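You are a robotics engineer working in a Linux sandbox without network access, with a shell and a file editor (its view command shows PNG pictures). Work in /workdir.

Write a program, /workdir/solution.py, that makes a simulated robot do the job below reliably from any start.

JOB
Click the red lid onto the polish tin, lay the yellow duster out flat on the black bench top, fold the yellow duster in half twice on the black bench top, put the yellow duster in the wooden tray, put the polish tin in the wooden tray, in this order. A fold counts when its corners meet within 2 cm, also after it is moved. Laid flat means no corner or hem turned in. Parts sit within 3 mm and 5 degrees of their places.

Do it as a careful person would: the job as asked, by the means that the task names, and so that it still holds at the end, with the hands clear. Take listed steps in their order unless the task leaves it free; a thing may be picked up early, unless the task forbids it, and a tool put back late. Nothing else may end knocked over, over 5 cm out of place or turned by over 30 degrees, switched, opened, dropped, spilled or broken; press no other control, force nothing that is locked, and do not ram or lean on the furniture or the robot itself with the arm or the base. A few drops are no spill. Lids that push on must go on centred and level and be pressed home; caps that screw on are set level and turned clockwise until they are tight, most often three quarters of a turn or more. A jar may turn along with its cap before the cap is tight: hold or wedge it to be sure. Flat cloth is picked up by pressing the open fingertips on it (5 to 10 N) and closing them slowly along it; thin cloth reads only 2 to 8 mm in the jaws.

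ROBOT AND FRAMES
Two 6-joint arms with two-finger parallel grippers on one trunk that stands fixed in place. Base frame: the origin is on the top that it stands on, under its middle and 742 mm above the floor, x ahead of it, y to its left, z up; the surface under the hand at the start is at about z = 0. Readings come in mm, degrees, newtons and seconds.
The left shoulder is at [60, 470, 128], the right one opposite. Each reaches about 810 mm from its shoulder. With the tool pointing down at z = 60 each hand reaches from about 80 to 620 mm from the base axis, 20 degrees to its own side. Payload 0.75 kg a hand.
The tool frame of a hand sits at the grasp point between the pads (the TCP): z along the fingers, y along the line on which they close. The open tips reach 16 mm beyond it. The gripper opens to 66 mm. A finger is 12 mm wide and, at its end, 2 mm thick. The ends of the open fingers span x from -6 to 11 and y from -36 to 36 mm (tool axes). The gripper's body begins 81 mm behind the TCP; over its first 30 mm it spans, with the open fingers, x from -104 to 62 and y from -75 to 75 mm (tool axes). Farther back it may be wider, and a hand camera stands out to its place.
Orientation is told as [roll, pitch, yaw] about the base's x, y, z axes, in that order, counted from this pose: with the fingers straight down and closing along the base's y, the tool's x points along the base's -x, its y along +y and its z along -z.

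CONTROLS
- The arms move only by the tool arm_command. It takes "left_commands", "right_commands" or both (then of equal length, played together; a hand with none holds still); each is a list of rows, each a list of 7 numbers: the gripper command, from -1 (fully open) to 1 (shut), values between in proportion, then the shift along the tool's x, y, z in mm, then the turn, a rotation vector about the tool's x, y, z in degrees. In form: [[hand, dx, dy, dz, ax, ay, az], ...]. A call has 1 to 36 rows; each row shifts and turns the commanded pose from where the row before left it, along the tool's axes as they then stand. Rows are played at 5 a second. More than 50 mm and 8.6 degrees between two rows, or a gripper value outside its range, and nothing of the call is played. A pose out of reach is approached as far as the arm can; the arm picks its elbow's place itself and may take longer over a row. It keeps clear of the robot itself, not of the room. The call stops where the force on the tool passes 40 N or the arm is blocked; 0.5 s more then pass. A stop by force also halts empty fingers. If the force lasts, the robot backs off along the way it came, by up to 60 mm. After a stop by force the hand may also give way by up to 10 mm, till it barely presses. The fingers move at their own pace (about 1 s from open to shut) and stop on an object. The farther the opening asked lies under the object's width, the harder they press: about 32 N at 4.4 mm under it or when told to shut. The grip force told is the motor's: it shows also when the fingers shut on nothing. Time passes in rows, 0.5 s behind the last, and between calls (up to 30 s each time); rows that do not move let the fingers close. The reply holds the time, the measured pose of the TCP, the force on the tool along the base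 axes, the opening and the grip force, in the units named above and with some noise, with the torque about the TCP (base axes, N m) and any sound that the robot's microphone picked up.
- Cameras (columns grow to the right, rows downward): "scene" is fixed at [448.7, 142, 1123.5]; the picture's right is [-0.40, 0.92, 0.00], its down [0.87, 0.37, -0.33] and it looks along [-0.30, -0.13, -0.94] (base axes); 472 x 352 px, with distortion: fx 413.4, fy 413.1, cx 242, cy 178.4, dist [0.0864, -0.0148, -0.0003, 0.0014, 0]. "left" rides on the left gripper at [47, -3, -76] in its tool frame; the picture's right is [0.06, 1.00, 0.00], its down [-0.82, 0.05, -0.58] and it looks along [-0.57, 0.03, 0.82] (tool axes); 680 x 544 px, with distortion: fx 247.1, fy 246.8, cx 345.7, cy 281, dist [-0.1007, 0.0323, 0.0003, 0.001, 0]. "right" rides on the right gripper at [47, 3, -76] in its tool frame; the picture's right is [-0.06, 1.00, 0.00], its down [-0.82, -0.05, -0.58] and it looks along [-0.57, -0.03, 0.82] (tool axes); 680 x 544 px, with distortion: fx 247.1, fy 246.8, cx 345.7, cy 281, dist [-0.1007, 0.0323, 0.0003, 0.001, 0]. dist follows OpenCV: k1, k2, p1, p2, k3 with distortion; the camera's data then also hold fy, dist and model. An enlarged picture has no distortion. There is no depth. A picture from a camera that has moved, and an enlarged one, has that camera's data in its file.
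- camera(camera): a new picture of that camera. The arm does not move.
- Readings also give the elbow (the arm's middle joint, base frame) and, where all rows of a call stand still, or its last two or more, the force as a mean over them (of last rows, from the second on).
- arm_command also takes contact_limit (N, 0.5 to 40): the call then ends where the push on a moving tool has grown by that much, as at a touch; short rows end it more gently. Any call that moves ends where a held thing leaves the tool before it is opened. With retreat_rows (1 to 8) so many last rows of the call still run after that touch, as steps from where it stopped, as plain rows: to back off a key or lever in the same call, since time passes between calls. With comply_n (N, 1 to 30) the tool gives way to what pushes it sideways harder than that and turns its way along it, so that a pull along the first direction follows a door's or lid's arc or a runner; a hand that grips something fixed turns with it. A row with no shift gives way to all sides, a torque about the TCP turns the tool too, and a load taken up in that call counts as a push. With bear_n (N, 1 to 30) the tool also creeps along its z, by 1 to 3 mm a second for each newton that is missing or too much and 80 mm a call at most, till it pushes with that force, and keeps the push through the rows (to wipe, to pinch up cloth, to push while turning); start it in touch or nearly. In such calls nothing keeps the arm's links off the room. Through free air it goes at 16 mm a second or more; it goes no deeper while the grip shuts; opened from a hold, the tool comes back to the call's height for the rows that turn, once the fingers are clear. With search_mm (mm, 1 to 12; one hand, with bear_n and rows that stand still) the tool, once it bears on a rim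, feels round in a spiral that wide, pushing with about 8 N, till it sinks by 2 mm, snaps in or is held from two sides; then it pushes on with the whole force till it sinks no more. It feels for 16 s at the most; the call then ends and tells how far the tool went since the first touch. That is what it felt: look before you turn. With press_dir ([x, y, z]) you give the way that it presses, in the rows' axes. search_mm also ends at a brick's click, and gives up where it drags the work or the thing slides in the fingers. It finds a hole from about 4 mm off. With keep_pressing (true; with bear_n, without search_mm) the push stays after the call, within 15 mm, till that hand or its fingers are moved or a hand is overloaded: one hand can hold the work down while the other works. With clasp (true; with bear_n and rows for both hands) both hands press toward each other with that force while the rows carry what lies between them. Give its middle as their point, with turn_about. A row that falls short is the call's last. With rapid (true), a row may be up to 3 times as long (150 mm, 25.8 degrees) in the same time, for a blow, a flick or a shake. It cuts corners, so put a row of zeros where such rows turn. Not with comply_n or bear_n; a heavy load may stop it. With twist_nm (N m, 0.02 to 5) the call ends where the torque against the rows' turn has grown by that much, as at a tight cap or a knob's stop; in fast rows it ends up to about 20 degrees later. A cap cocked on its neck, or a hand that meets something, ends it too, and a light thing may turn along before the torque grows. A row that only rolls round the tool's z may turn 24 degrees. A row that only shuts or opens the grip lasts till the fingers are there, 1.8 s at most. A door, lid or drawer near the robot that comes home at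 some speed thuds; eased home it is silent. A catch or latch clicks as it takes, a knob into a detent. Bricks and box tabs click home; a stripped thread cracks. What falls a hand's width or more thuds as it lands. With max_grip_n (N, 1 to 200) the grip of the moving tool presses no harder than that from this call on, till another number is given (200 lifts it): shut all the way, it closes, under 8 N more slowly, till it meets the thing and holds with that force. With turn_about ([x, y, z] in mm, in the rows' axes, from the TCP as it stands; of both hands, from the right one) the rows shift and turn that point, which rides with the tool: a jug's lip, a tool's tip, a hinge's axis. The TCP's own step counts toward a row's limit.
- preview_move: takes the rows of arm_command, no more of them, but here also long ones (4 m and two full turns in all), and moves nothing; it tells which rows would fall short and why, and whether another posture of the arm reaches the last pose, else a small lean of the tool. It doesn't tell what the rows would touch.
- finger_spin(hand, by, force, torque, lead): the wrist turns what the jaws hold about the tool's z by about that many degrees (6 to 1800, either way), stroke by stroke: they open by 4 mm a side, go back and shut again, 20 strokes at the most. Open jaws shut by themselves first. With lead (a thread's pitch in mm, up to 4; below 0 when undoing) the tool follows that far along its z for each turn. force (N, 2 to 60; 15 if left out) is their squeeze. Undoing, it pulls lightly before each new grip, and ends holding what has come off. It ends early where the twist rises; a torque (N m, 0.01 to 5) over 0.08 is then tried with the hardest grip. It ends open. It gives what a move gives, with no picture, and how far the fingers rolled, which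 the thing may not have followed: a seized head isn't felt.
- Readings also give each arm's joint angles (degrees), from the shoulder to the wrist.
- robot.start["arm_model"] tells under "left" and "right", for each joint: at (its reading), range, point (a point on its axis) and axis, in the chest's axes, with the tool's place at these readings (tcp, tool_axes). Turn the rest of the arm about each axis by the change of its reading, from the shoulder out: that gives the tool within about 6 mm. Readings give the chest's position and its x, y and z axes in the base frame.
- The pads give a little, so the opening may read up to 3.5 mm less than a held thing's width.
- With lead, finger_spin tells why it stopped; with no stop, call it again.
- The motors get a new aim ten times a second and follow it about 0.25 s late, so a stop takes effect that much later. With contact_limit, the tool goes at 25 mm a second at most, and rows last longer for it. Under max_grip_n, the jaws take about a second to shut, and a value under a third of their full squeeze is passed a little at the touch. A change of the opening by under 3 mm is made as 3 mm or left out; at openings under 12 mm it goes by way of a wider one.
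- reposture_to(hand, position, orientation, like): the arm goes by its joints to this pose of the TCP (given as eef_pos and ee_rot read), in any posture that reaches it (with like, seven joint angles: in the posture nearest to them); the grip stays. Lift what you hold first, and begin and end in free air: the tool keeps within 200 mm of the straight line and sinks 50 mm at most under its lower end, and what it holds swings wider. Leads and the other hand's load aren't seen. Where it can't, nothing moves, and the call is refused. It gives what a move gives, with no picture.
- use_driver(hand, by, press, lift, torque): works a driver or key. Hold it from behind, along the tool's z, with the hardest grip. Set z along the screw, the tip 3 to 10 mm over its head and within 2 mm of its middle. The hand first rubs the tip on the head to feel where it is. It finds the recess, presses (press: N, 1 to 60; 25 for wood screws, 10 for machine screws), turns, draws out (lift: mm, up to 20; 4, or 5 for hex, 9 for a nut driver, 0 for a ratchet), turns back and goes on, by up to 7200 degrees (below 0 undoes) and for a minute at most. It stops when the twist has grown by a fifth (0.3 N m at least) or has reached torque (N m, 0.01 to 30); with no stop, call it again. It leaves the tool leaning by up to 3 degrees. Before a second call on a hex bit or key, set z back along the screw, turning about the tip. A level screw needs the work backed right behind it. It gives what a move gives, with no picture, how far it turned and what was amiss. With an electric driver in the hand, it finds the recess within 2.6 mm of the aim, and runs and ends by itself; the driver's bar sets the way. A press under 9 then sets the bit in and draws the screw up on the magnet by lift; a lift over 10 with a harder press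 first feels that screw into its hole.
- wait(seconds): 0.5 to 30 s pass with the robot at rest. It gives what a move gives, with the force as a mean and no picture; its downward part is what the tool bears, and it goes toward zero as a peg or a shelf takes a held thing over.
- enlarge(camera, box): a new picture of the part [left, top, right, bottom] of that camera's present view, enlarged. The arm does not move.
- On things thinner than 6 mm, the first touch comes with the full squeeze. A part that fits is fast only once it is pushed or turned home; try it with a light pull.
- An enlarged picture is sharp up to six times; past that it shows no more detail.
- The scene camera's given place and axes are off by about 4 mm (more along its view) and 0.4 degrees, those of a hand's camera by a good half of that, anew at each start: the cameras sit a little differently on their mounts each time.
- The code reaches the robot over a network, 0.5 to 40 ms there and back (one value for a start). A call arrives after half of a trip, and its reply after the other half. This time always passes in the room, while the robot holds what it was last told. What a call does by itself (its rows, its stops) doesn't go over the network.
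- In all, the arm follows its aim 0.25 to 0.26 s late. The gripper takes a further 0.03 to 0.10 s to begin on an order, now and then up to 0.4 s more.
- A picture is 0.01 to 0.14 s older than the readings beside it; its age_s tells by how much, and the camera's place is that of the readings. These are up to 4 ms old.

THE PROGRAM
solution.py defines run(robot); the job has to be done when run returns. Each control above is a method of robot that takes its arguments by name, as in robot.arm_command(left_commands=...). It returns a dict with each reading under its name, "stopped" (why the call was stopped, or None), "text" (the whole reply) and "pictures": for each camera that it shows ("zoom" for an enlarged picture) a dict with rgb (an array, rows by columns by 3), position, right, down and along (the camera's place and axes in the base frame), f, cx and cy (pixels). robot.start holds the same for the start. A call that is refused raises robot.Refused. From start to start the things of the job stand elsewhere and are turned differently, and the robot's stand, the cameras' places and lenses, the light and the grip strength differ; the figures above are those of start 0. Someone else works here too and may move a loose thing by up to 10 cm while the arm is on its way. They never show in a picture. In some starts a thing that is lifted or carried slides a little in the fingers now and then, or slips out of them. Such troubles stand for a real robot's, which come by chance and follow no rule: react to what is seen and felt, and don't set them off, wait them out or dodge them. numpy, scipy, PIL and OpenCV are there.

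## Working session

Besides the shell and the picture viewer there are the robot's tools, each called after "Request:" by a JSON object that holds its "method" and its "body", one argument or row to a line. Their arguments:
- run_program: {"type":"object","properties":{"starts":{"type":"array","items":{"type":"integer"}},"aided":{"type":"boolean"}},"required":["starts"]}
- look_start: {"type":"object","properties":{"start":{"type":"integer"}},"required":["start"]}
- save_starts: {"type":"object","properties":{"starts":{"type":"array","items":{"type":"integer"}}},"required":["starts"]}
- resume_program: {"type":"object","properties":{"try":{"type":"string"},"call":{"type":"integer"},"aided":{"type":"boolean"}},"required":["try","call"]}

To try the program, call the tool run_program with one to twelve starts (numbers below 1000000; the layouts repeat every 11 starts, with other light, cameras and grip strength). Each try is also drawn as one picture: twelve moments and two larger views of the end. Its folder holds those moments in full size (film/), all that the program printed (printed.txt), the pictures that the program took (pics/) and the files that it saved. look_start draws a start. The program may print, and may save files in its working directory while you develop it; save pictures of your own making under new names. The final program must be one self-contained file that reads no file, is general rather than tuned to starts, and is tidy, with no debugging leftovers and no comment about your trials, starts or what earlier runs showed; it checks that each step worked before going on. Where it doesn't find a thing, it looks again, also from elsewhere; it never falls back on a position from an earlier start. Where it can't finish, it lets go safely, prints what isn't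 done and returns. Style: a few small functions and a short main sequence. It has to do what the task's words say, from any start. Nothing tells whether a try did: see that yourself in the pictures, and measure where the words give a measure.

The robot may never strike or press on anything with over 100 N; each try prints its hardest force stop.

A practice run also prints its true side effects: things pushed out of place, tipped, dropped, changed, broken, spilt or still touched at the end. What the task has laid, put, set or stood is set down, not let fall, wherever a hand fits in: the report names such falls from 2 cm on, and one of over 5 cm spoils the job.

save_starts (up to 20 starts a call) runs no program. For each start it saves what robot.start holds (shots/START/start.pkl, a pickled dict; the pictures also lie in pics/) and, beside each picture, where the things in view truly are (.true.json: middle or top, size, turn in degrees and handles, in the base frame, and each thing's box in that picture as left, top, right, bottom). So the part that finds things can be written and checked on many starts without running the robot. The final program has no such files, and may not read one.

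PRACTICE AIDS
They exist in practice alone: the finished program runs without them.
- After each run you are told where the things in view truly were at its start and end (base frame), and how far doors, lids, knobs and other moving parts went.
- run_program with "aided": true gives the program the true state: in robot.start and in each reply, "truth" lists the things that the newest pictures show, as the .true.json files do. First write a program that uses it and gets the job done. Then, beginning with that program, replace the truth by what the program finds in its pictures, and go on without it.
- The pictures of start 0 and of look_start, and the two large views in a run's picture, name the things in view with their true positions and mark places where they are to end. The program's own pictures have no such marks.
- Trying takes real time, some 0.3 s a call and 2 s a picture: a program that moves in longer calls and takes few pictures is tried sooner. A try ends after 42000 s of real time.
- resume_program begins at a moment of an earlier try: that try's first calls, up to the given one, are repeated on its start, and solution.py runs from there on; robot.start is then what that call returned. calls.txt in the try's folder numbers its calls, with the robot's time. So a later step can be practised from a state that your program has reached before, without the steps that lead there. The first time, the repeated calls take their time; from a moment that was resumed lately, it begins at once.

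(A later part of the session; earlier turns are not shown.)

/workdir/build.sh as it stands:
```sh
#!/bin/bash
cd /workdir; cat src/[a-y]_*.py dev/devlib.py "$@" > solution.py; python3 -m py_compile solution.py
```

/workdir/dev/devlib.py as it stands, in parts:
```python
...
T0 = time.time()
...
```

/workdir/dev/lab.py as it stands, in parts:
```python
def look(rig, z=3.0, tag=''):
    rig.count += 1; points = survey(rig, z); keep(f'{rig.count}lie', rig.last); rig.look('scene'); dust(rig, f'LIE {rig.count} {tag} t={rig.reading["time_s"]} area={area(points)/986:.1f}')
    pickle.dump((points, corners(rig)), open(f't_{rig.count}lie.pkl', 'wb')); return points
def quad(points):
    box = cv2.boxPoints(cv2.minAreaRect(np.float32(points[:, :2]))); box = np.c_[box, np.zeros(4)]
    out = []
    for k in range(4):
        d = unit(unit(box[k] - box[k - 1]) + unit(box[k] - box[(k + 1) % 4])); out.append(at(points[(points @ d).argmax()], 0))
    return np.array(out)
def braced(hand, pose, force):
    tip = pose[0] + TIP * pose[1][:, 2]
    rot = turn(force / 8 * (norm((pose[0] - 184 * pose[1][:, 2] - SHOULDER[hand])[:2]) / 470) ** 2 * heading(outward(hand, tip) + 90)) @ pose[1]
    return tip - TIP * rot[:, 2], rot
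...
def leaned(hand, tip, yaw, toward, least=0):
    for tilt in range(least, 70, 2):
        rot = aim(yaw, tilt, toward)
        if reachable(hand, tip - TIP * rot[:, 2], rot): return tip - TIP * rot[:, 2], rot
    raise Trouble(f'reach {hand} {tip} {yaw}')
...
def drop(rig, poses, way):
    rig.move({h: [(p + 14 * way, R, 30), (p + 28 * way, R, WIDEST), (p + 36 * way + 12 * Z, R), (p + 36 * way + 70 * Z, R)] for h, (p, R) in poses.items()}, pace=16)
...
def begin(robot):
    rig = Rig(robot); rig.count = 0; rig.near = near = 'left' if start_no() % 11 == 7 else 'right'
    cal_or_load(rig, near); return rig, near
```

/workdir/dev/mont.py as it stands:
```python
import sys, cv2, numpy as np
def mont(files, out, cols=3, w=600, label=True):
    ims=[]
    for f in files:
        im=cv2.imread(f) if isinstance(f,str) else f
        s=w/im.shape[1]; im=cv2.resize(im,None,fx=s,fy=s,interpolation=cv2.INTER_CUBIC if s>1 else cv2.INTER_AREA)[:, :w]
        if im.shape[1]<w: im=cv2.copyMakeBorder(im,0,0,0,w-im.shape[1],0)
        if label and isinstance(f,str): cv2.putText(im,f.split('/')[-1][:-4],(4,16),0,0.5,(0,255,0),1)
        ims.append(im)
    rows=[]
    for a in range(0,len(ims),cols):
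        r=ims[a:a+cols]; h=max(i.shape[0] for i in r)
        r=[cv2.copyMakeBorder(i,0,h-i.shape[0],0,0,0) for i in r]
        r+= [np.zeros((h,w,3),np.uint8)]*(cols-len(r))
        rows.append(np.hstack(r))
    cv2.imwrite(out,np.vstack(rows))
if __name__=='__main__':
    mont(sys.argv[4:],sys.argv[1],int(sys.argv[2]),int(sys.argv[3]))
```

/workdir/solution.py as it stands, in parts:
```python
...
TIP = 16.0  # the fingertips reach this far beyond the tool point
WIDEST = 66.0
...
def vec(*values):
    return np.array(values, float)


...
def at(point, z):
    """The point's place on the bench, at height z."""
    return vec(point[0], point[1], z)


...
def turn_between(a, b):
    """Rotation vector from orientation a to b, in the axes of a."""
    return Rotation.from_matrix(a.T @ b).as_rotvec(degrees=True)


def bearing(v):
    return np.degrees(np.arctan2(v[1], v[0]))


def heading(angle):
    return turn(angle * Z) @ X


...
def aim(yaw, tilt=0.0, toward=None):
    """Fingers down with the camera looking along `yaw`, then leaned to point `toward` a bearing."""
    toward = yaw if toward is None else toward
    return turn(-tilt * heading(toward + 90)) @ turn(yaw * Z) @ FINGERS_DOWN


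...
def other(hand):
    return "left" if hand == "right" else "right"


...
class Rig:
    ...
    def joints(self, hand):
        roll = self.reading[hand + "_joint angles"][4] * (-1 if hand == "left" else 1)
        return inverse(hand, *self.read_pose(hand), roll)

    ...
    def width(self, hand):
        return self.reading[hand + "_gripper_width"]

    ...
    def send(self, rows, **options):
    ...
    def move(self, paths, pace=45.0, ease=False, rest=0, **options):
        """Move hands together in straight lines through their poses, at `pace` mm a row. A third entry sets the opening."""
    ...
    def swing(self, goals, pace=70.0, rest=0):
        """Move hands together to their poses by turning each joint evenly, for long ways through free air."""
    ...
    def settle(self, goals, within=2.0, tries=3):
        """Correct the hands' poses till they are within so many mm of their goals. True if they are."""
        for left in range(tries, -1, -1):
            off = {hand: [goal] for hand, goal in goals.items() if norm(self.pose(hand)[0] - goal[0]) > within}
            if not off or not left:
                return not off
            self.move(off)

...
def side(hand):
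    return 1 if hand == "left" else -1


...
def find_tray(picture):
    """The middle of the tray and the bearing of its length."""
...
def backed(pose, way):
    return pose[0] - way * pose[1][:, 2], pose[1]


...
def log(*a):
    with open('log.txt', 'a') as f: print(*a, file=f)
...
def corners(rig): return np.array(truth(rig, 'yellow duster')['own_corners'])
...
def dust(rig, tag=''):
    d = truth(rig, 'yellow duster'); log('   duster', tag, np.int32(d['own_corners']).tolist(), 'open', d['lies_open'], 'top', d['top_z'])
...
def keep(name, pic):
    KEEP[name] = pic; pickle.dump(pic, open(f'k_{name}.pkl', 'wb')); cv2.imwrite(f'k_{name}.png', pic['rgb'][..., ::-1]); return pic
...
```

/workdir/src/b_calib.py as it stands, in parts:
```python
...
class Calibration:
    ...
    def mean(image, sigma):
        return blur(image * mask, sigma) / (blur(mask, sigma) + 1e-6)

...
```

Request:
{"method": "resume_program", "body": {
  "try": "016_start6",
  "call": 266,
  "aided": true
}}

```text
start 6: the program ran to its end; ended at 413 s after 59 calls; force stops 0; side effects: none; picture: runs/018_start6/film.png
truly, at the start (base frame, mm): polish tin middle [251.0, -212.0, 18.0], turned 168.0 degrees; polish tin lid middle [300.0, -333.0, 7.0], turned -88.0 degrees; yellow duster middle [-196.0, -110.0, 25.0], its own corners [[-164.0, -148.0, 1.0], [-145.0, -19.0, 2.0], [-147.0, -116.0, 59.0], [-212.0, -218.0, 7.0]], 18% lying open; black bench top top [90.0, -100.0, 0.0], turned 90.0 degrees; wooden tray top [73.0, 220.0, 6.0], turned 91.0 degrees
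truly, at the end (base frame, mm): polish tin middle [303.0, -550.0, 18.0], turned 94.0 degrees; polish tin lid middle [303.0, -550.0, 33.0], turned -140.0 degrees; yellow duster middle [44.0, 189.0, 22.0], its own corners [[29.0, 135.0, 7.0], [39.0, 271.0, 7.0], [-27.0, 266.0, 9.0], [34.0, 106.0, 7.0]], 22% lying open; black bench top top [90.0, -100.0, 0.0], turned 90.0 degrees; wooden tray top [73.0, 220.0, 6.0], turned 91.0 degrees; wooden tray middle [73.0, 220.0, 14.0], turned 91.0 degrees
```

```bash
cd /workdir; cut -c1-220 runs/018_start6/log.txt; R=runs/018_start6; python3 dev/mont.py v/a.png 5 400 $(ls -tr $R/k_*.png)
```

```text
   duster LIE 1  t=326.4 area=48.4 [[66, -170, 4], [71, -176, 4], [385, -154, 18], [381, -157, 9]] open 0.49 top 24.0
quad [[  72.5  -33.5    0. ]
 [  72.3 -176.1    0. ]
 [ 389.2 -159.4    0. ]
 [ 376.3   -8.     0. ]]
midfold {'right': array([ 230.1, -152.8,    0. ]), 'left': array([225. , -35.7,   0. ])} [array([-68.3,  27.5,  98.3, -18.7,  28.8,  33.6]), array([-55.7,  28.7,  61.7, -16.7,  66.9,  37.8]), array([-79. ,  23.2, 102.3, 
   pinched left [-1.8  0.9  7.4] -> [ -2.  -10.6   6.7] turn [-0.  -1.7  0.5] 3.4 [-1.8, 3.1, 11.2] None 344.0
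   pinched right [2.1 0.7 6.1] -> [0.9 6.5 6.1] turn [ 0.5 -1.2 -0.7] 4.2 [-2.7, -0.3, 11.0] None 358.8
   lifted [3.1, 2.9]
up t=362.4 real=394 left p=[225.3 -27.1 176.8] z=[0.02, -0.46, -0.89] F=[0.0, 0.8, -4.5] w=3.1 q=[-67.8  15.7  83.2 -11.8  55.4  23.4] 
up t=362.4 real=394 right p=[ 229.9 -161.6  184. ] z=[-0.02, 0.47, -0.88] F=[0.1, 1.2, -3.8] w=2.9 q=[ 49.4 -14.2 117.9  25.1  57.1 -49.1] 
   duster up [[167, -90, 7], [223, -175, 36], [264, -157, 32], [271, -53, 10]] open 0.13 top 185.0
hang t=364.5 real=418 left p=[342.5 -32.1 189. ] z=[0.0, -0.48, -0.88] F=[-7.2, 9.2, -3.7] w=3.1 q=[-54.8  28.1  62.  -18.5  66.6  38.2] 
hang t=364.5 real=418 right p=[ 341.1 -168.1  185.7] z=[-0.01, 0.47, -0.88] F=[-6.0, -3.6, -2.0] w=2.9 q=[ 34.8  -0.4 102.9  28.9  63.2 -60.9] 
   duster hang [[282, -67, 5], [340, -170, 35], [384, -150, 35], [354, -64, 8]] open 0.12 top 188.0
laid t=368.4 real=452 left p=[141.3 -35.   33. ] z=[0.0, -0.48, -0.88] F=[1.3, -1.6, 1.7] w=3.1 q=[-78.3  22.7 102.7 -13.   26.9  20.6] 
laid t=368.4 real=452 right p=[ 145.4 -162.3   31.4] z=[0.01, 0.48, -0.88] F=[1.4, 1.4, 1.7] w=2.9 q=[ 67.   -6.3 144.8  37.2  17.5 -50.6] 
   duster laid [[224, -64, 1], [256, -180, 4], [288, -152, 5], [314, -37, 11]] open 0.29 top 33.0
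   duster LIE 2  t=376.4 area=29.3 [[224, -64, 1], [258, -180, 6], [286, -154, 4], [315, -38, 11]] open 0.31 top 31.0
to tray [ 133.1 -101.     0. ] -1.5346445220645668
   pinched left [-0.2  0.6  4.4] -> [ 1.3 -3.4  2.4] turn [ 0.3  0.1 -0.1] 3.8 [1.3, -6.7, 13.4] None 390.2
   lifted [3.6]
up t=394.1 real=639 left p=[163.6 -95.9 206.8] z=[0.05, -0.28, -0.96] F=[2.3, -12.8, 3.2] w=3.6 q=[-79.1  35.8  42.2  -1.4  85.4 -77.8] 
up t=394.1 real=639 right p=[ 279.  -487.1  219. ] z=[-0.01, 0.02, -1.0] F=[1.3, -0.6, -0.5] w=65.7 q=[ -7.2 -25.5 116.4   4.4  90.3  -4.1] 
   duster up [[222, -112, 6], [180, -163, 76], [257, -150, 99], [229, -74, 12]] open 0.13 top 211.0
hang t=400.5 real=693 left p=[ 75.5 221.2 221.5] z=[0.0, -0.02, -1.0] F=[1.1, -4.6, 2.8] w=3.6 q=[-85.9 -21.7 113.4  -1.3  87.2  94. ] 
hang t=400.5 real=693 right p=[ 279.1 -486.9  219.7] z=[-0.01, 0.02, -1.0] F=[1.1, -0.2, -0.8] w=65.7 q=[ -7.1 -25.6 116.3   4.4  90.3  -4. ] 
   duster hang [[41, 147, 7], [55, 247, 74], [16, 242, 88], [42, 117, 7]] open 0.16 top 225.0
laid t=403.4 real=745 left p=[ 73.2 220.2  36.1] z=[0.0, -0.0, -1.0] F=[0.9, 0.0, 5.9] w=3.8 q=[-86.5  -7.1 138.4  -1.2  48.5  93.9] 
laid t=403.4 real=745 right p=[ 279.1 -487.   219.8] z=[-0.01, 0.02, -1.0] F=[1.1, -0.1, -0.5] w=65.7 q=[ -7.2 -25.6 116.3   4.4  90.3  -4. ] 
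   duster laid [[37, 149, 7], [37, 286, 7], [-29, 268, 7], [44, 116, 7]] open 0.2 top 65.0
spread t=407.1 real=796 left p=[ 72.7 220.7  29.1] z=[0.0, -0.0, -1.0] F=[0.6, -1.1, 6.4] w=65.2 q=[-86.5  -6.2 139.1  -1.4  46.7  93.9] 
   duster spread [[29, 135, 7], [39, 267, 12], [-23, 264, 9], [34, 106, 7]] open 0.21 top 58.0
   duster LIE 3  t=412.5 area=21.9 [[29, 135, 7], [39, 271, 7], [-27, 266, 9], [34, 106, 7]] open 0.22 top 61.0
```

View /workdir/v/a.png

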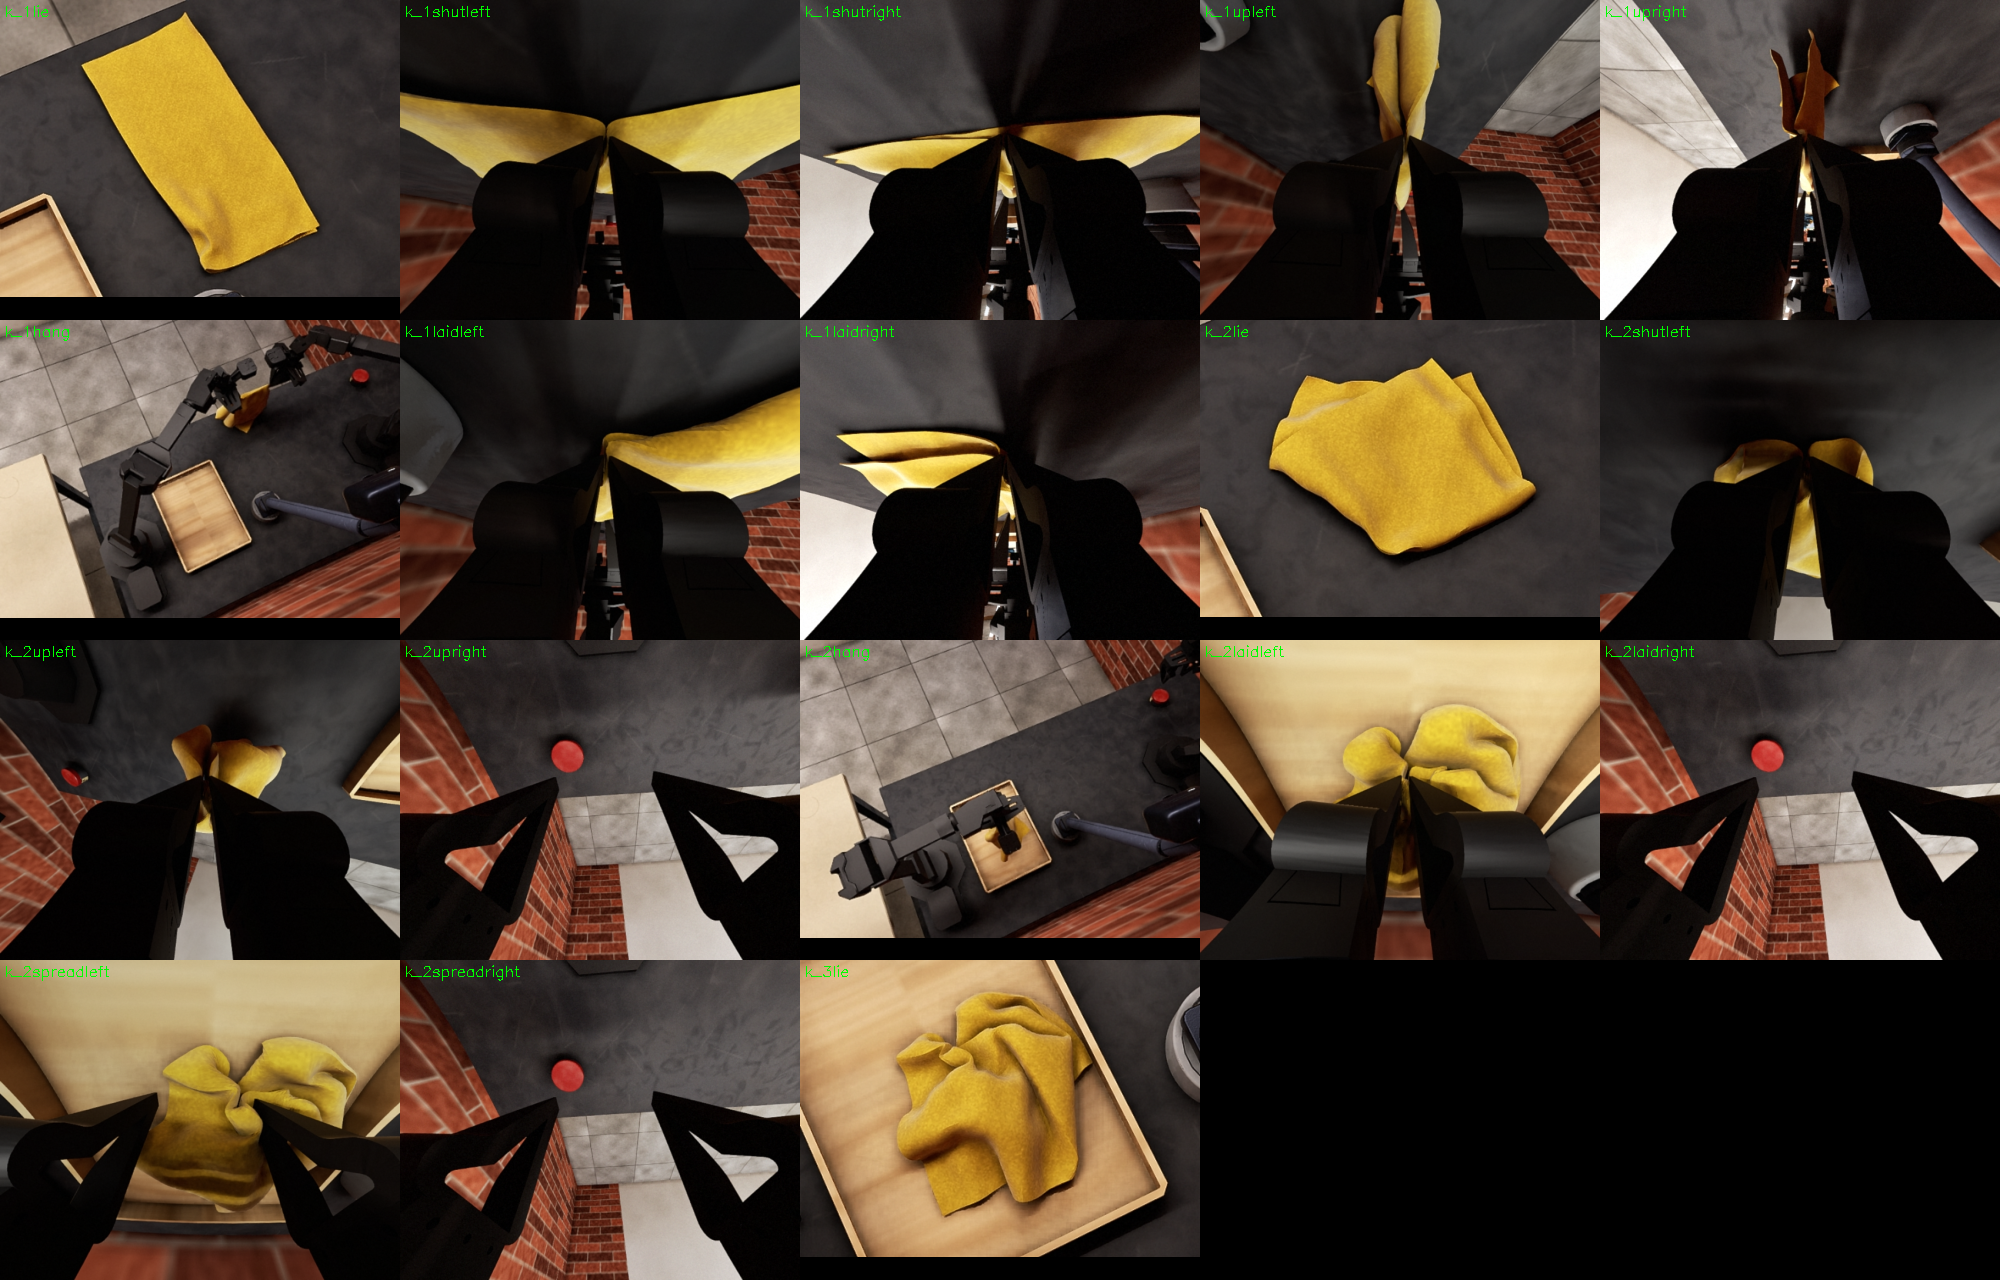

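```bash
cd /workdir && cat >> dev/lab.py <<'E'
def rows_for(poses, openings):
    return [[float(v) for v in (1 - 2 * o / WIDEST, *a[1].T @ (b[0] - a[0]), *turn_between(a[1], b[1]))] for a, b, o in zip(poses, poses[1:], openings)]
def sweep_pinch(rig, hand, edge, inward, yaw, reach, thick, force=8, gap=8, most=16):
    pin = at(edge + reach * inward, thick); poses = []; os_ = [*np.arange(reach + gap, 6, -4), 0]
    for o in os_:
        tilt = min(np.degrees(np.arctan2(thick + 0.5, o)), most); rot = aim(yaw, tilt, bearing(inward))
        u = np.cos(np.radians(tilt)) * inward + np.sin(np.radians(tilt)) * Z
        poses.append(braced(hand, (pin - o / 2 * u - TIP * rot[:, 2], rot), force))
    rig.swing({hand: (*backed(poses[0], 60), os_[0])})
    rig.move({hand: [backed(poses[0], 10)]}, pace=20, ease=True); rig.settle({hand: backed(poses[0], 9)}, 1.5)
    rig.move({hand: [backed(poses[0], 1)]}, pace=6)
    rig.send({hand: rows_for([poses[0]] * 4 + poses[1:] + [poses[-1]], [os_[0]] * 3 + os_[1:] + [0])}, bear_n=force, press_dir=[float(v) for v in -poses[0][1][2]])
    rig.command[hand], rig.opening[hand] = rig.joints(hand), 0
    log('sweep', hand, reach, thick, force, 'err', rig.pose(hand)[0] - poses[-1][0], turn_between(poses[-1][1], rig.pose(hand)[1]), 'w', rig.width(hand), rig.reading['stopped'])
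    return poses
E
cat > dev/e12.py <<'E'
def run(robot):
    rig, near = begin(robot); far, s = other(near), side(near)
    points = look(rig); hand = near
    for x, reach in ((230, 36), (135, 26)):
        row = points[abs(points[:, 0] - x) < 12]; rig.count += 1
        poses = sweep_pinch(rig, hand, vec(x, row[:, 1].min() - 2, 0), Y, 0, reach, 4)
        keep(f'{rig.count}shut', rig.look(hand)); dust(rig, 'shut')
        rig.move({hand: [(poses[-1][0] + 50 * Z + 10 * Y, poses[-1][1])]}, pace=15, rest=1); keep(f'{rig.count}up', rig.look(hand)); dust(rig, f'up w={rig.width(hand)}')
        rig.move({hand: [(poses[-1][0] + 6 * Z - 8 * Y, poses[-1][1])]}, pace=15); drop(rig, {hand: (poses[-1][0] + 6 * Z - 8 * Y, poses[-1][1])}, -0.7 * Y)
        points = look(rig)
    Q = quad(points); c = max(Q, key=lambda c: c[0] - c[1])
    for lean in (0, 30):
        pose = leaned(hand, at(c + vec(-30, 26, 0), 0), 90, 90, lean)
        rig.swing({hand: (*backed(pose, 60), 0)}); rig.move({hand: [backed(pose, 8)]}, pace=20, ease=True)
        for force in (4, 10, 20, 28):
            for way in (-1, 1):
                rig.look(hand); before, p0 = corners(rig)[2:], rig.pose(hand)[0]
                step = [float(v) for v in pose[1].T @ (way * 5 * X)]
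                rig.send({hand: [[1, 0, 0, 0, 0, 0, 0]] * 3 + [[1, *step, 0, 0, 0]] * 4}, bear_n=force, press_dir=[float(v) for v in -pose[1][2]], keep_pressing=True)
                rig.look(hand); log('rub', lean, force, way, 'hand', rig.pose(hand)[0] - p0, 'z', round(rig.pose(hand)[0][2] - pose[0][2], 1), 'corners', np.int32(corners(rig)[2:] - before).tolist(), rig.reading[hand + '_ft_force'], rig.reading['stopped'])
        rig.command[hand] = rig.joints(hand); rig.move({hand: [backed(rig.pose(hand), 60)]})
    look(rig)
E
./build.sh dev/lab.py dev/e12.py && python3 - <<'E'
import runpy,pickle,numpy as np
S=runpy.run_path('/workdir/solution.py'); globals().update(S['run'].__globals__)
for n in range(11):
    st=pickle.load(open(f'/workdir/shots/{n}/start.pkl','rb')); p={**st['pictures']['scene'],'camera':'scene'}
    t=find_tray(p); 
    if t: 
        c=[t[0]+a*160*heading(t[1])+b*120*heading(t[1]+90) for a in (1,-1) for b in (1,-1)]
        print(n,t,[np.int32(v[:2]).tolist() for v in sorted(c,key=lambda v:abs(v[1]))[:2]])
    else: print(n,None)
E
```

```text
0 (array([218., 226.,   0.]), 6) [[71, 89], [389, 123]]
1 (array([146., 222.,   0.]), 6) [[0, 85], [317, 119]]
2 (array([210., 214.,   0.]), 176) [[361, 83], [42, 105]]
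3 (array([ 74., 214.,   0.]), 4) [[-77, 83], [241, 105]]
4 (array([210., 182.,   0.]), 174) [[356, 45], [38, 79]]
5 (array([190., 238.,   0.]), 16) [[69, 78], [376, 166]]
6 (array([ 70., 222.,   0.]), 2) [[-85, 96], [234, 107]]
7 (array([ 242., -250.,    0.]), 174) [[95, -113], [413, -147]]
8 (array([130., 218.,   0.]), 6) [[-16, 81], [301, 115]]
9 (array([202., 222.,   0.]), 14) [[75, 66], [386, 144]]
10 (array([190., 262.,   0.]), 8) [[48, 120], [365, 165]]
```

Request:
{"method": "resume_program", "body": {
  "try": "016_start6",
  "call": 266,
  "aided": true
}}

```text
start 6: the program ran to its end; ended at 402 s after 94 calls; force stops 0; side effects: none; picture: runs/019_start6/film.png
truly, at the start (base frame, mm): polish tin middle [251.0, -212.0, 18.0], turned 168.0 degrees; polish tin lid middle [300.0, -333.0, 7.0], turned -88.0 degrees; yellow duster middle [-196.0, -110.0, 25.0], its own corners [[-164.0, -148.0, 1.0], [-145.0, -19.0, 2.0], [-147.0, -116.0, 59.0], [-212.0, -218.0, 7.0]], 18% lying open; black bench top top [90.0, -100.0, 0.0], turned 90.0 degrees; wooden tray top [73.0, 220.0, 6.0], turned 91.0 degrees
truly, at the end (base frame, mm): polish tin middle [303.0, -550.0, 18.0], turned 94.0 degrees; polish tin lid middle [303.0, -550.0, 33.0], turned -140.0 degrees; yellow duster middle [224.0, -94.0, 3.0], its own corners [[64.0, -161.0, 4.0], [82.0, -170.0, 1.0], [374.0, -159.0, 21.0], [371.0, -166.0, 8.0]], 49% lying open; black bench top top [90.0, -100.0, 0.0], turned 90.0 degrees; wooden tray top [73.0, 220.0, 6.0], turned 91.0 degrees; wooden tray middle [73.0, 220.0, 14.0], turned 91.0 degrees
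```

```bash
cd /workdir; cut -c1-220 runs/019_start6/log.txt; R=runs/019_start6; python3 dev/mont.py v/a.png 4 480 $(ls -tr $R/k_*.png)
```

```text
   duster LIE 1  t=326.4 area=48.4 [[66, -170, 4], [71, -176, 4], [385, -154, 18], [381, -157, 9]] open 0.49 top 24.0
sweep right 36 4 8 err [-2.  -6.4 -2.9] [ 0.7  0.3 -0.4] w 7.2 None
   duster shut [[71, -172, 2], [76, -176, 3], [382, -156, 17], [375, -159, 9]] open 0.48 top 24.0
   duster up w=2.4 [[78, -170, 10], [83, -174, 13], [380, -149, 23], [371, -155, 13]] open 0.44 top 61.0
   duster LIE 3  t=341.8 area=48.4 [[72, -170, 4], [78, -175, 4], [381, -154, 17], [375, -156, 10]] open 0.49 top 24.0
sweep right 26 4 8 err [-1.  -0.8 -2.7] [-0.5 -0.3  0. ] w 4.0 None
   duster shut [[72, -164, 2], [83, -165, 2], [382, -154, 18], [376, -156, 10]] open 0.48 top 24.0
   duster up w=2.2 [[64, -161, 6], [99, -159, 22], [375, -158, 17], [370, -161, 8]] open 0.48 top 62.0
   duster LIE 5  t=358.9 area=48.5 [[63, -162, 3], [82, -167, 2], [376, -159, 17], [372, -160, 9]] open 0.5 top 23.0
rub 0 4 -1 hand [-13.8   1.8  -6.6] z 2.0 corners [[-14, -3, -5], [-13, 0, -4]] [5.6, 4.5, 7.8] None
rub 0 4 1 hand [ 5.6  2.  -0.2] z 1.8 corners [[6, 3, 1], [6, 2, 0]] [-6.0, -3.5, 7.3] None
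rub 0 10 -1 hand [-4.8 -0.4  0.1] z 1.8 corners [[-6, -1, -1], [-5, -1, 0]] [7.2, 3.9, 10.4] None
rub 0 10 1 hand [ 4.7  2.6 -0.1] z 1.8 corners [[5, 3, 1], [5, 3, 0]] [-7.1, -4.1, 13.5] None
rub 0 20 -1 hand [0.4 0.8 0. ] z 1.8 corners [[0, 1, 0], [0, 1, 0]] [7.2, 4.3, 17.6] None
rub 0 20 1 hand [3.3 3.  0. ] z 1.8 corners [[4, 4, 1], [4, 3, -1]] [-7.7, -6.5, 23.7] None
rub 0 28 -1 hand [1.8 1.5 0.1] z 1.9 corners [[2, 4, 1], [2, 2, -1]] [9.6, 5.3, 26.1] None
rub 0 28 1 hand [ 1.4  1.5 -0.3] z 1.7 corners [[2, 1, 1], [1, 1, 0]] [-9.2, -8.8, 32.8] None
rub 30 4 -1 hand [-9.2  6.6 -2.4] z 6.7 corners [[-9, 4, 0], [-10, 4, -2]] [7.3, 2.6, 5.3] None
rub 30 4 1 hand [ 6.2  1.7 -0.6] z 6.1 corners [[5, 2, 0], [6, 4, -1]] [-6.4, -3.8, 6.6] None
rub 30 10 -1 hand [-3.1  0.2 -0.1] z 6.1 corners [[-3, 0, 0], [-4, -1, 1]] [6.8, 3.3, 9.5] None
rub 30 10 1 hand [ 5.   4.2 -0. ] z 6.0 corners [[4, 5, 0], [6, 5, 0]] [-6.4, -4.0, 14.0] None
rub 30 20 -1 hand [ 1.   1.  -0.2] z 5.8 corners [[1, 0, 1], [1, 2, 1]] [7.2, 4.0, 15.6] None
rub 30 20 1 hand [3.7 4.1 0. ] z 5.8 corners [[4, 5, -1], [4, 5, -1]] [-8.9, -7.5, 24.8] None
rub 30 28 -1 hand [ 2.6  2.1 -0.1] z 5.7 corners [[2, 2, 1], [3, 3, 1]] [9.2, 5.1, 24.7] None
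rub 30 28 1 hand [ 2.7  2.6 -0.2] z 5.4 corners [[2, 3, 0], [3, 3, -1]] [-12.4, -9.4, 34.6] None
   duster LIE 6  t=401.9 area=49.1 [[64, -161, 4], [82, -170, 1], [374, -159, 21], [371, -166, 8]] open 0.49 top 21.0
```

View /workdir/v/a.png

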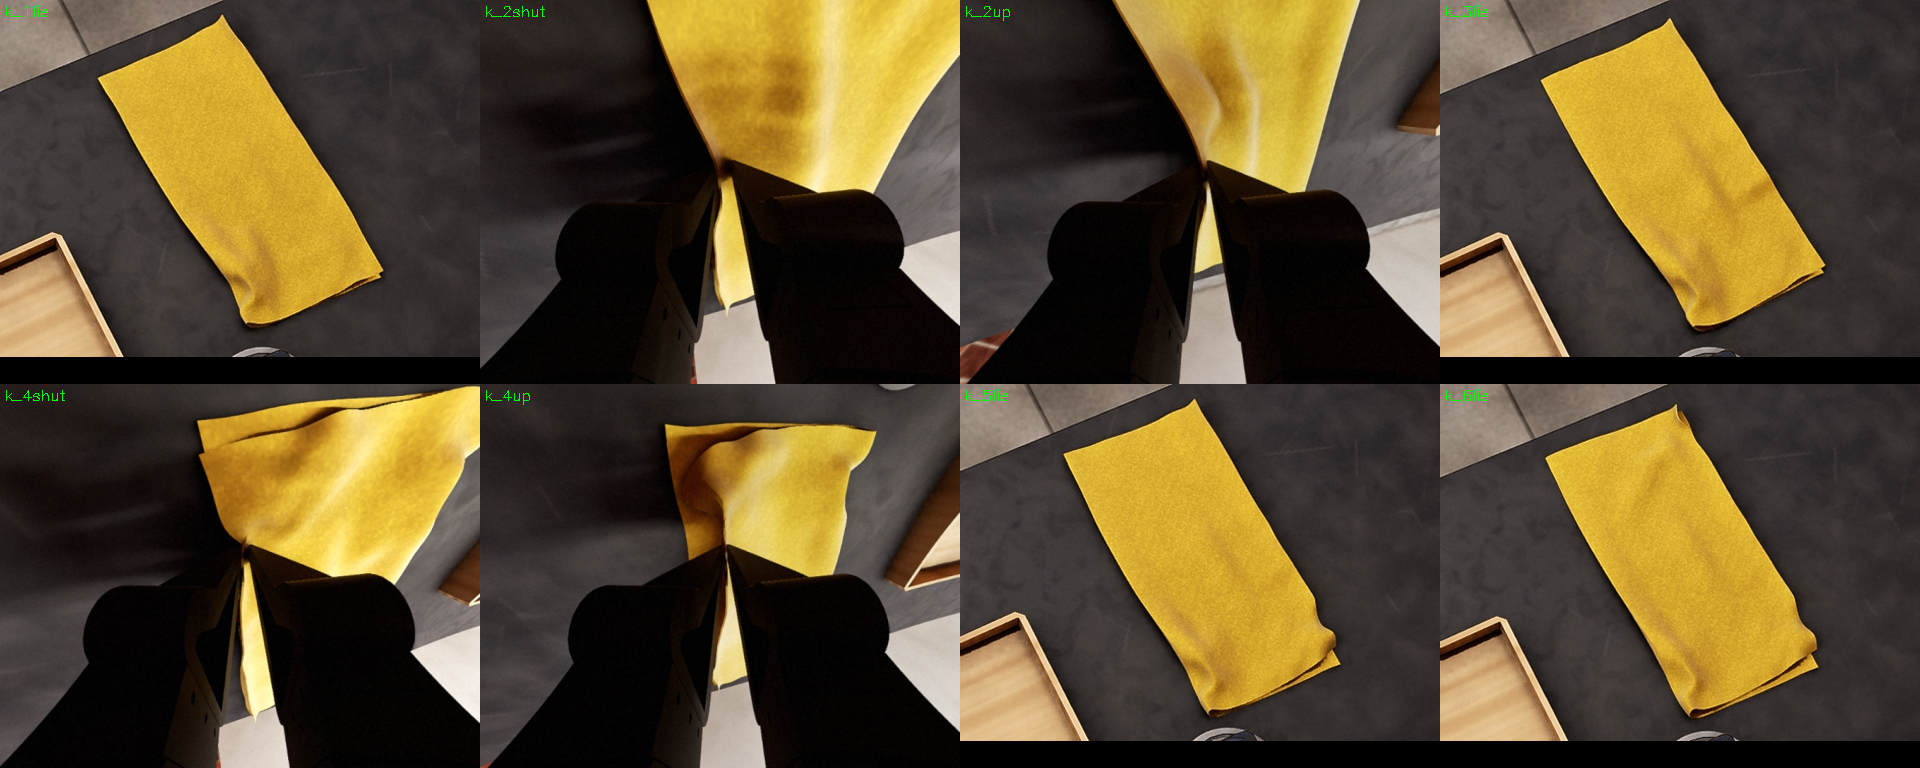

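```bash
cd /workdir && cat > dev/e13.py <<'E'
def nip3(rig, hand, pose, opening, force, step):
    g = lambda o: 1 - 2 * o / WIDEST
    wanted, pose = pose, braced(hand, pose, force)
    rig.move({hand: [(*backed(pose, 40), opening), backed(pose, 10)]}, pace=25, ease=True); rig.settle({hand: backed(pose, 9)}, 2)
    rig.look(hand); c0 = corners(rig)
    rows = [[g(opening), 0, 0, 0, 0, 0, 0]] * 4 + ([[g(o), 0.01, 0, 0, 0, 0, 0] for o in np.arange(opening - step, 0, -step)] if step else []) + [[1, 0, 0, 0, 0, 0, 0]]
    t = rig.reading['time_s']
    rig.send({hand: rows}, bear_n=force, press_dir=[float(v) for v in -pose[1][2]]); rig.command[hand], rig.opening[hand] = rig.joints(hand), 0
    w, p, dt = rig.width(hand), rig.pose(hand), rig.reading['time_s'] - t
    rig.count += 1; keep(f'{rig.count}shut_{opening}_{force}_{step}', rig.look(hand)); c1 = corners(rig)
    log('nip', opening, force, step, 'w', w, 'err', p[0] - pose[0], turn_between(wanted[1], p[1]), 'dt', round(dt, 1), rig.reading[hand + '_ft_force'], rig.reading['stopped'], 'moved', np.int32(c1 - c0).tolist())
    rig.move({hand: [(p[0] + 50 * Z, wanted[1])]}, pace=15, rest=1); keep(f'{rig.count}up', rig.look(hand))
    log('    up w', rig.width(hand), np.int32(corners(rig) - c0).tolist(), 'real', int(time.time() - T0))
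    rig.move({hand: [(p[0] + 3 * Z, wanted[1])]}, pace=15)
    rows = [[1, 0, 0, 0, 0, 0, 0]] * 3 + [[g(opening), 0, 0, 0, 0, 0, 0]]
    rig.send({hand: rows}, bear_n=8, press_dir=[float(v) for v in -pose[1][2]]); rig.command[hand], rig.opening[hand] = rig.joints(hand), opening
    rig.move({hand: [backed(wanted, 50)]}, pace=20); keep(f'{rig.count}after', rig.look(hand)); log('    after', np.int32(corners(rig) - c0).tolist())
def run(robot):
    rig, near = begin(robot); far, s = other(near), side(near)
    points = look(rig); first = True
    for x, params in ((230, (66, 20, 0)), (150, (50, 20, 0)), (300, (40, 20, 0)), (200, (66, 20, 5)), (260, (50, 26, 0))):
        C = corners(rig); y = np.interp(x, [C[:2, 0].mean(), C[2:, 0].mean()], [C[:2, 1].max(), C[2:, 1].max()])
        pose = leaned(near, vec(x, y + 14, 0), 90, 90, 28)
        if first: rig.swing({near: (*backed(pose, 60), 66)}); first = False
        nip3(rig, near, pose, *params)
    look(rig)
E
./build.sh dev/lab.py dev/e13.py
```

```text
(no output)
```

Request:
{"method": "resume_program", "body": {
  "try": "016_start6",
  "call": 266,
  "aided": true
}}

```text
start 6: the program ran to its end; ended at 405 s after 68 calls; force stops 0; side effects: none; picture: runs/020_start6/film.png
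truly, at the start (base frame, mm): polish tin middle [251.0, -212.0, 18.0], turned 168.0 degrees; polish tin lid middle [300.0, -333.0, 7.0], turned -88.0 degrees; yellow duster middle [-196.0, -110.0, 25.0], its own corners [[-164.0, -148.0, 1.0], [-145.0, -19.0, 2.0], [-147.0, -116.0, 59.0], [-212.0, -218.0, 7.0]], 18% lying open; black bench top top [90.0, -100.0, 0.0], turned 90.0 degrees; wooden tray top [73.0, 220.0, 6.0], turned 91.0 degrees
truly, at the end (base frame, mm): polish tin middle [303.0, -550.0, 18.0], turned 94.0 degrees; polish tin lid middle [303.0, -550.0, 33.0], turned -140.0 degrees; yellow duster middle [222.0, -61.0, 4.0], its own corners [[69.0, -130.0, 7.0], [93.0, -148.0, 1.0], [363.0, -137.0, 4.0], [352.0, -140.0, 12.0]], 49% lying open; black bench top top [90.0, -100.0, 0.0], turned 90.0 degrees; wooden tray top [73.0, 220.0, 6.0], turned 91.0 degrees; wooden tray middle [73.0, 220.0, 14.0], turned 91.0 degrees
```

```bash
cd /workdir; cut -c1-260 runs/020_start6/log.txt; R=runs/020_start6; python3 dev/mont.py v/a.png 6 330 $(ls -tr $R/k_*.png | tail -n +2)
```

```text
   duster LIE 1  t=326.4 area=48.4 [[66, -170, 4], [71, -176, 4], [385, -154, 18], [381, -157, 9]] open 0.49 top 24.0
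nip 66 20 0 w 8.2 err [2.3 8.  6. ] [ 0.8 -2.5 -0.5] dt 3.1 [-4.2, -1.5, 22.5] None moved [[35, -15, -2], [37, -14, -2], [-25, -9, -4], [-25, -8, -1]]
    up w 4.5 [[19, -13, 0], [22, -14, -1], [-37, -19, -1], [-36, -20, 0]] real 54
    after [[-15, 16, 1], [-10, 13, -1], [-23, -7, 0], [-23, -10, 1]]
nip 50 20 0 w 4.0 err [-1.4 12.5  5.6] [ 0.5 -2.7 -0.9] dt 3.1 [-3.3, -11.0, 25.1] None moved [[23, 3, -2], [28, 8, 0], [-13, -6, -1], [-13, -5, 1]]
    up w 3.9 [[30, -14, 1], [38, -8, 1], [-14, -8, -1], [-14, -6, 0]] real 129
    after [[0, 20, 0], [7, 20, -3], [-18, -6, -1], [-18, -5, 0]]
nip 40 20 0 w 11.5 err [ 2.8 -0.3  4.2] [ 0.5 -0.8  0.6] dt 1.9 [-3.9, -4.7, 11.4] None moved [[0, 0, 0], [0, 0, 0], [-13, -5, -4], [-11, -6, -4]]
    up w 1.3 [[0, 0, 0], [0, 0, 0], [-37, -3, 2], [-9, -8, 3]] real 204
    after [[0, 0, 0], [0, 1, 0], [-6, -2, -6], [-18, -12, 7]]
nip 66 20 5 w 6.0 err [13.2 12.1  4.7] [ 1.8 -2.9 -0.1] dt 14.1 [-0.5, -6.1, 24.6] None moved [[27, -4, 1], [38, -13, 0], [-28, -5, 3], [-25, 2, 0]]
    up w 4.0 [[17, -2, 1], [26, -13, 0], [-37, -17, 3], [-34, -11, -1]] real 354
    after [[14, 8, 2], [23, -3, 0], [5, 12, 3], [8, 17, -1]]
nip 50 26 0 w 4.3 err [14.4 12.   4.4] [ 2.5 -3.2 -0.1] dt 6.4 [-2.1, -8.1, 31.4] None moved [[2, -3, -1], [-1, -2, 0], [-6, 10, 1], [-12, 10, 1]]
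    up w 3.4 [[0, -2, 0], [-3, -1, 0], [-24, -8, 5], [-30, -6, -4]] real 531
    after [[2, -3, 0], [-1, -2, 0], [16, 16, -1], [13, 14, 2]]
   duster LIE 7  t=404.6 area=47.8 [[69, -130, 7], [93, -148, 1], [363, -137, 4], [352, -140, 12]] open 0.49 top 26.0
```

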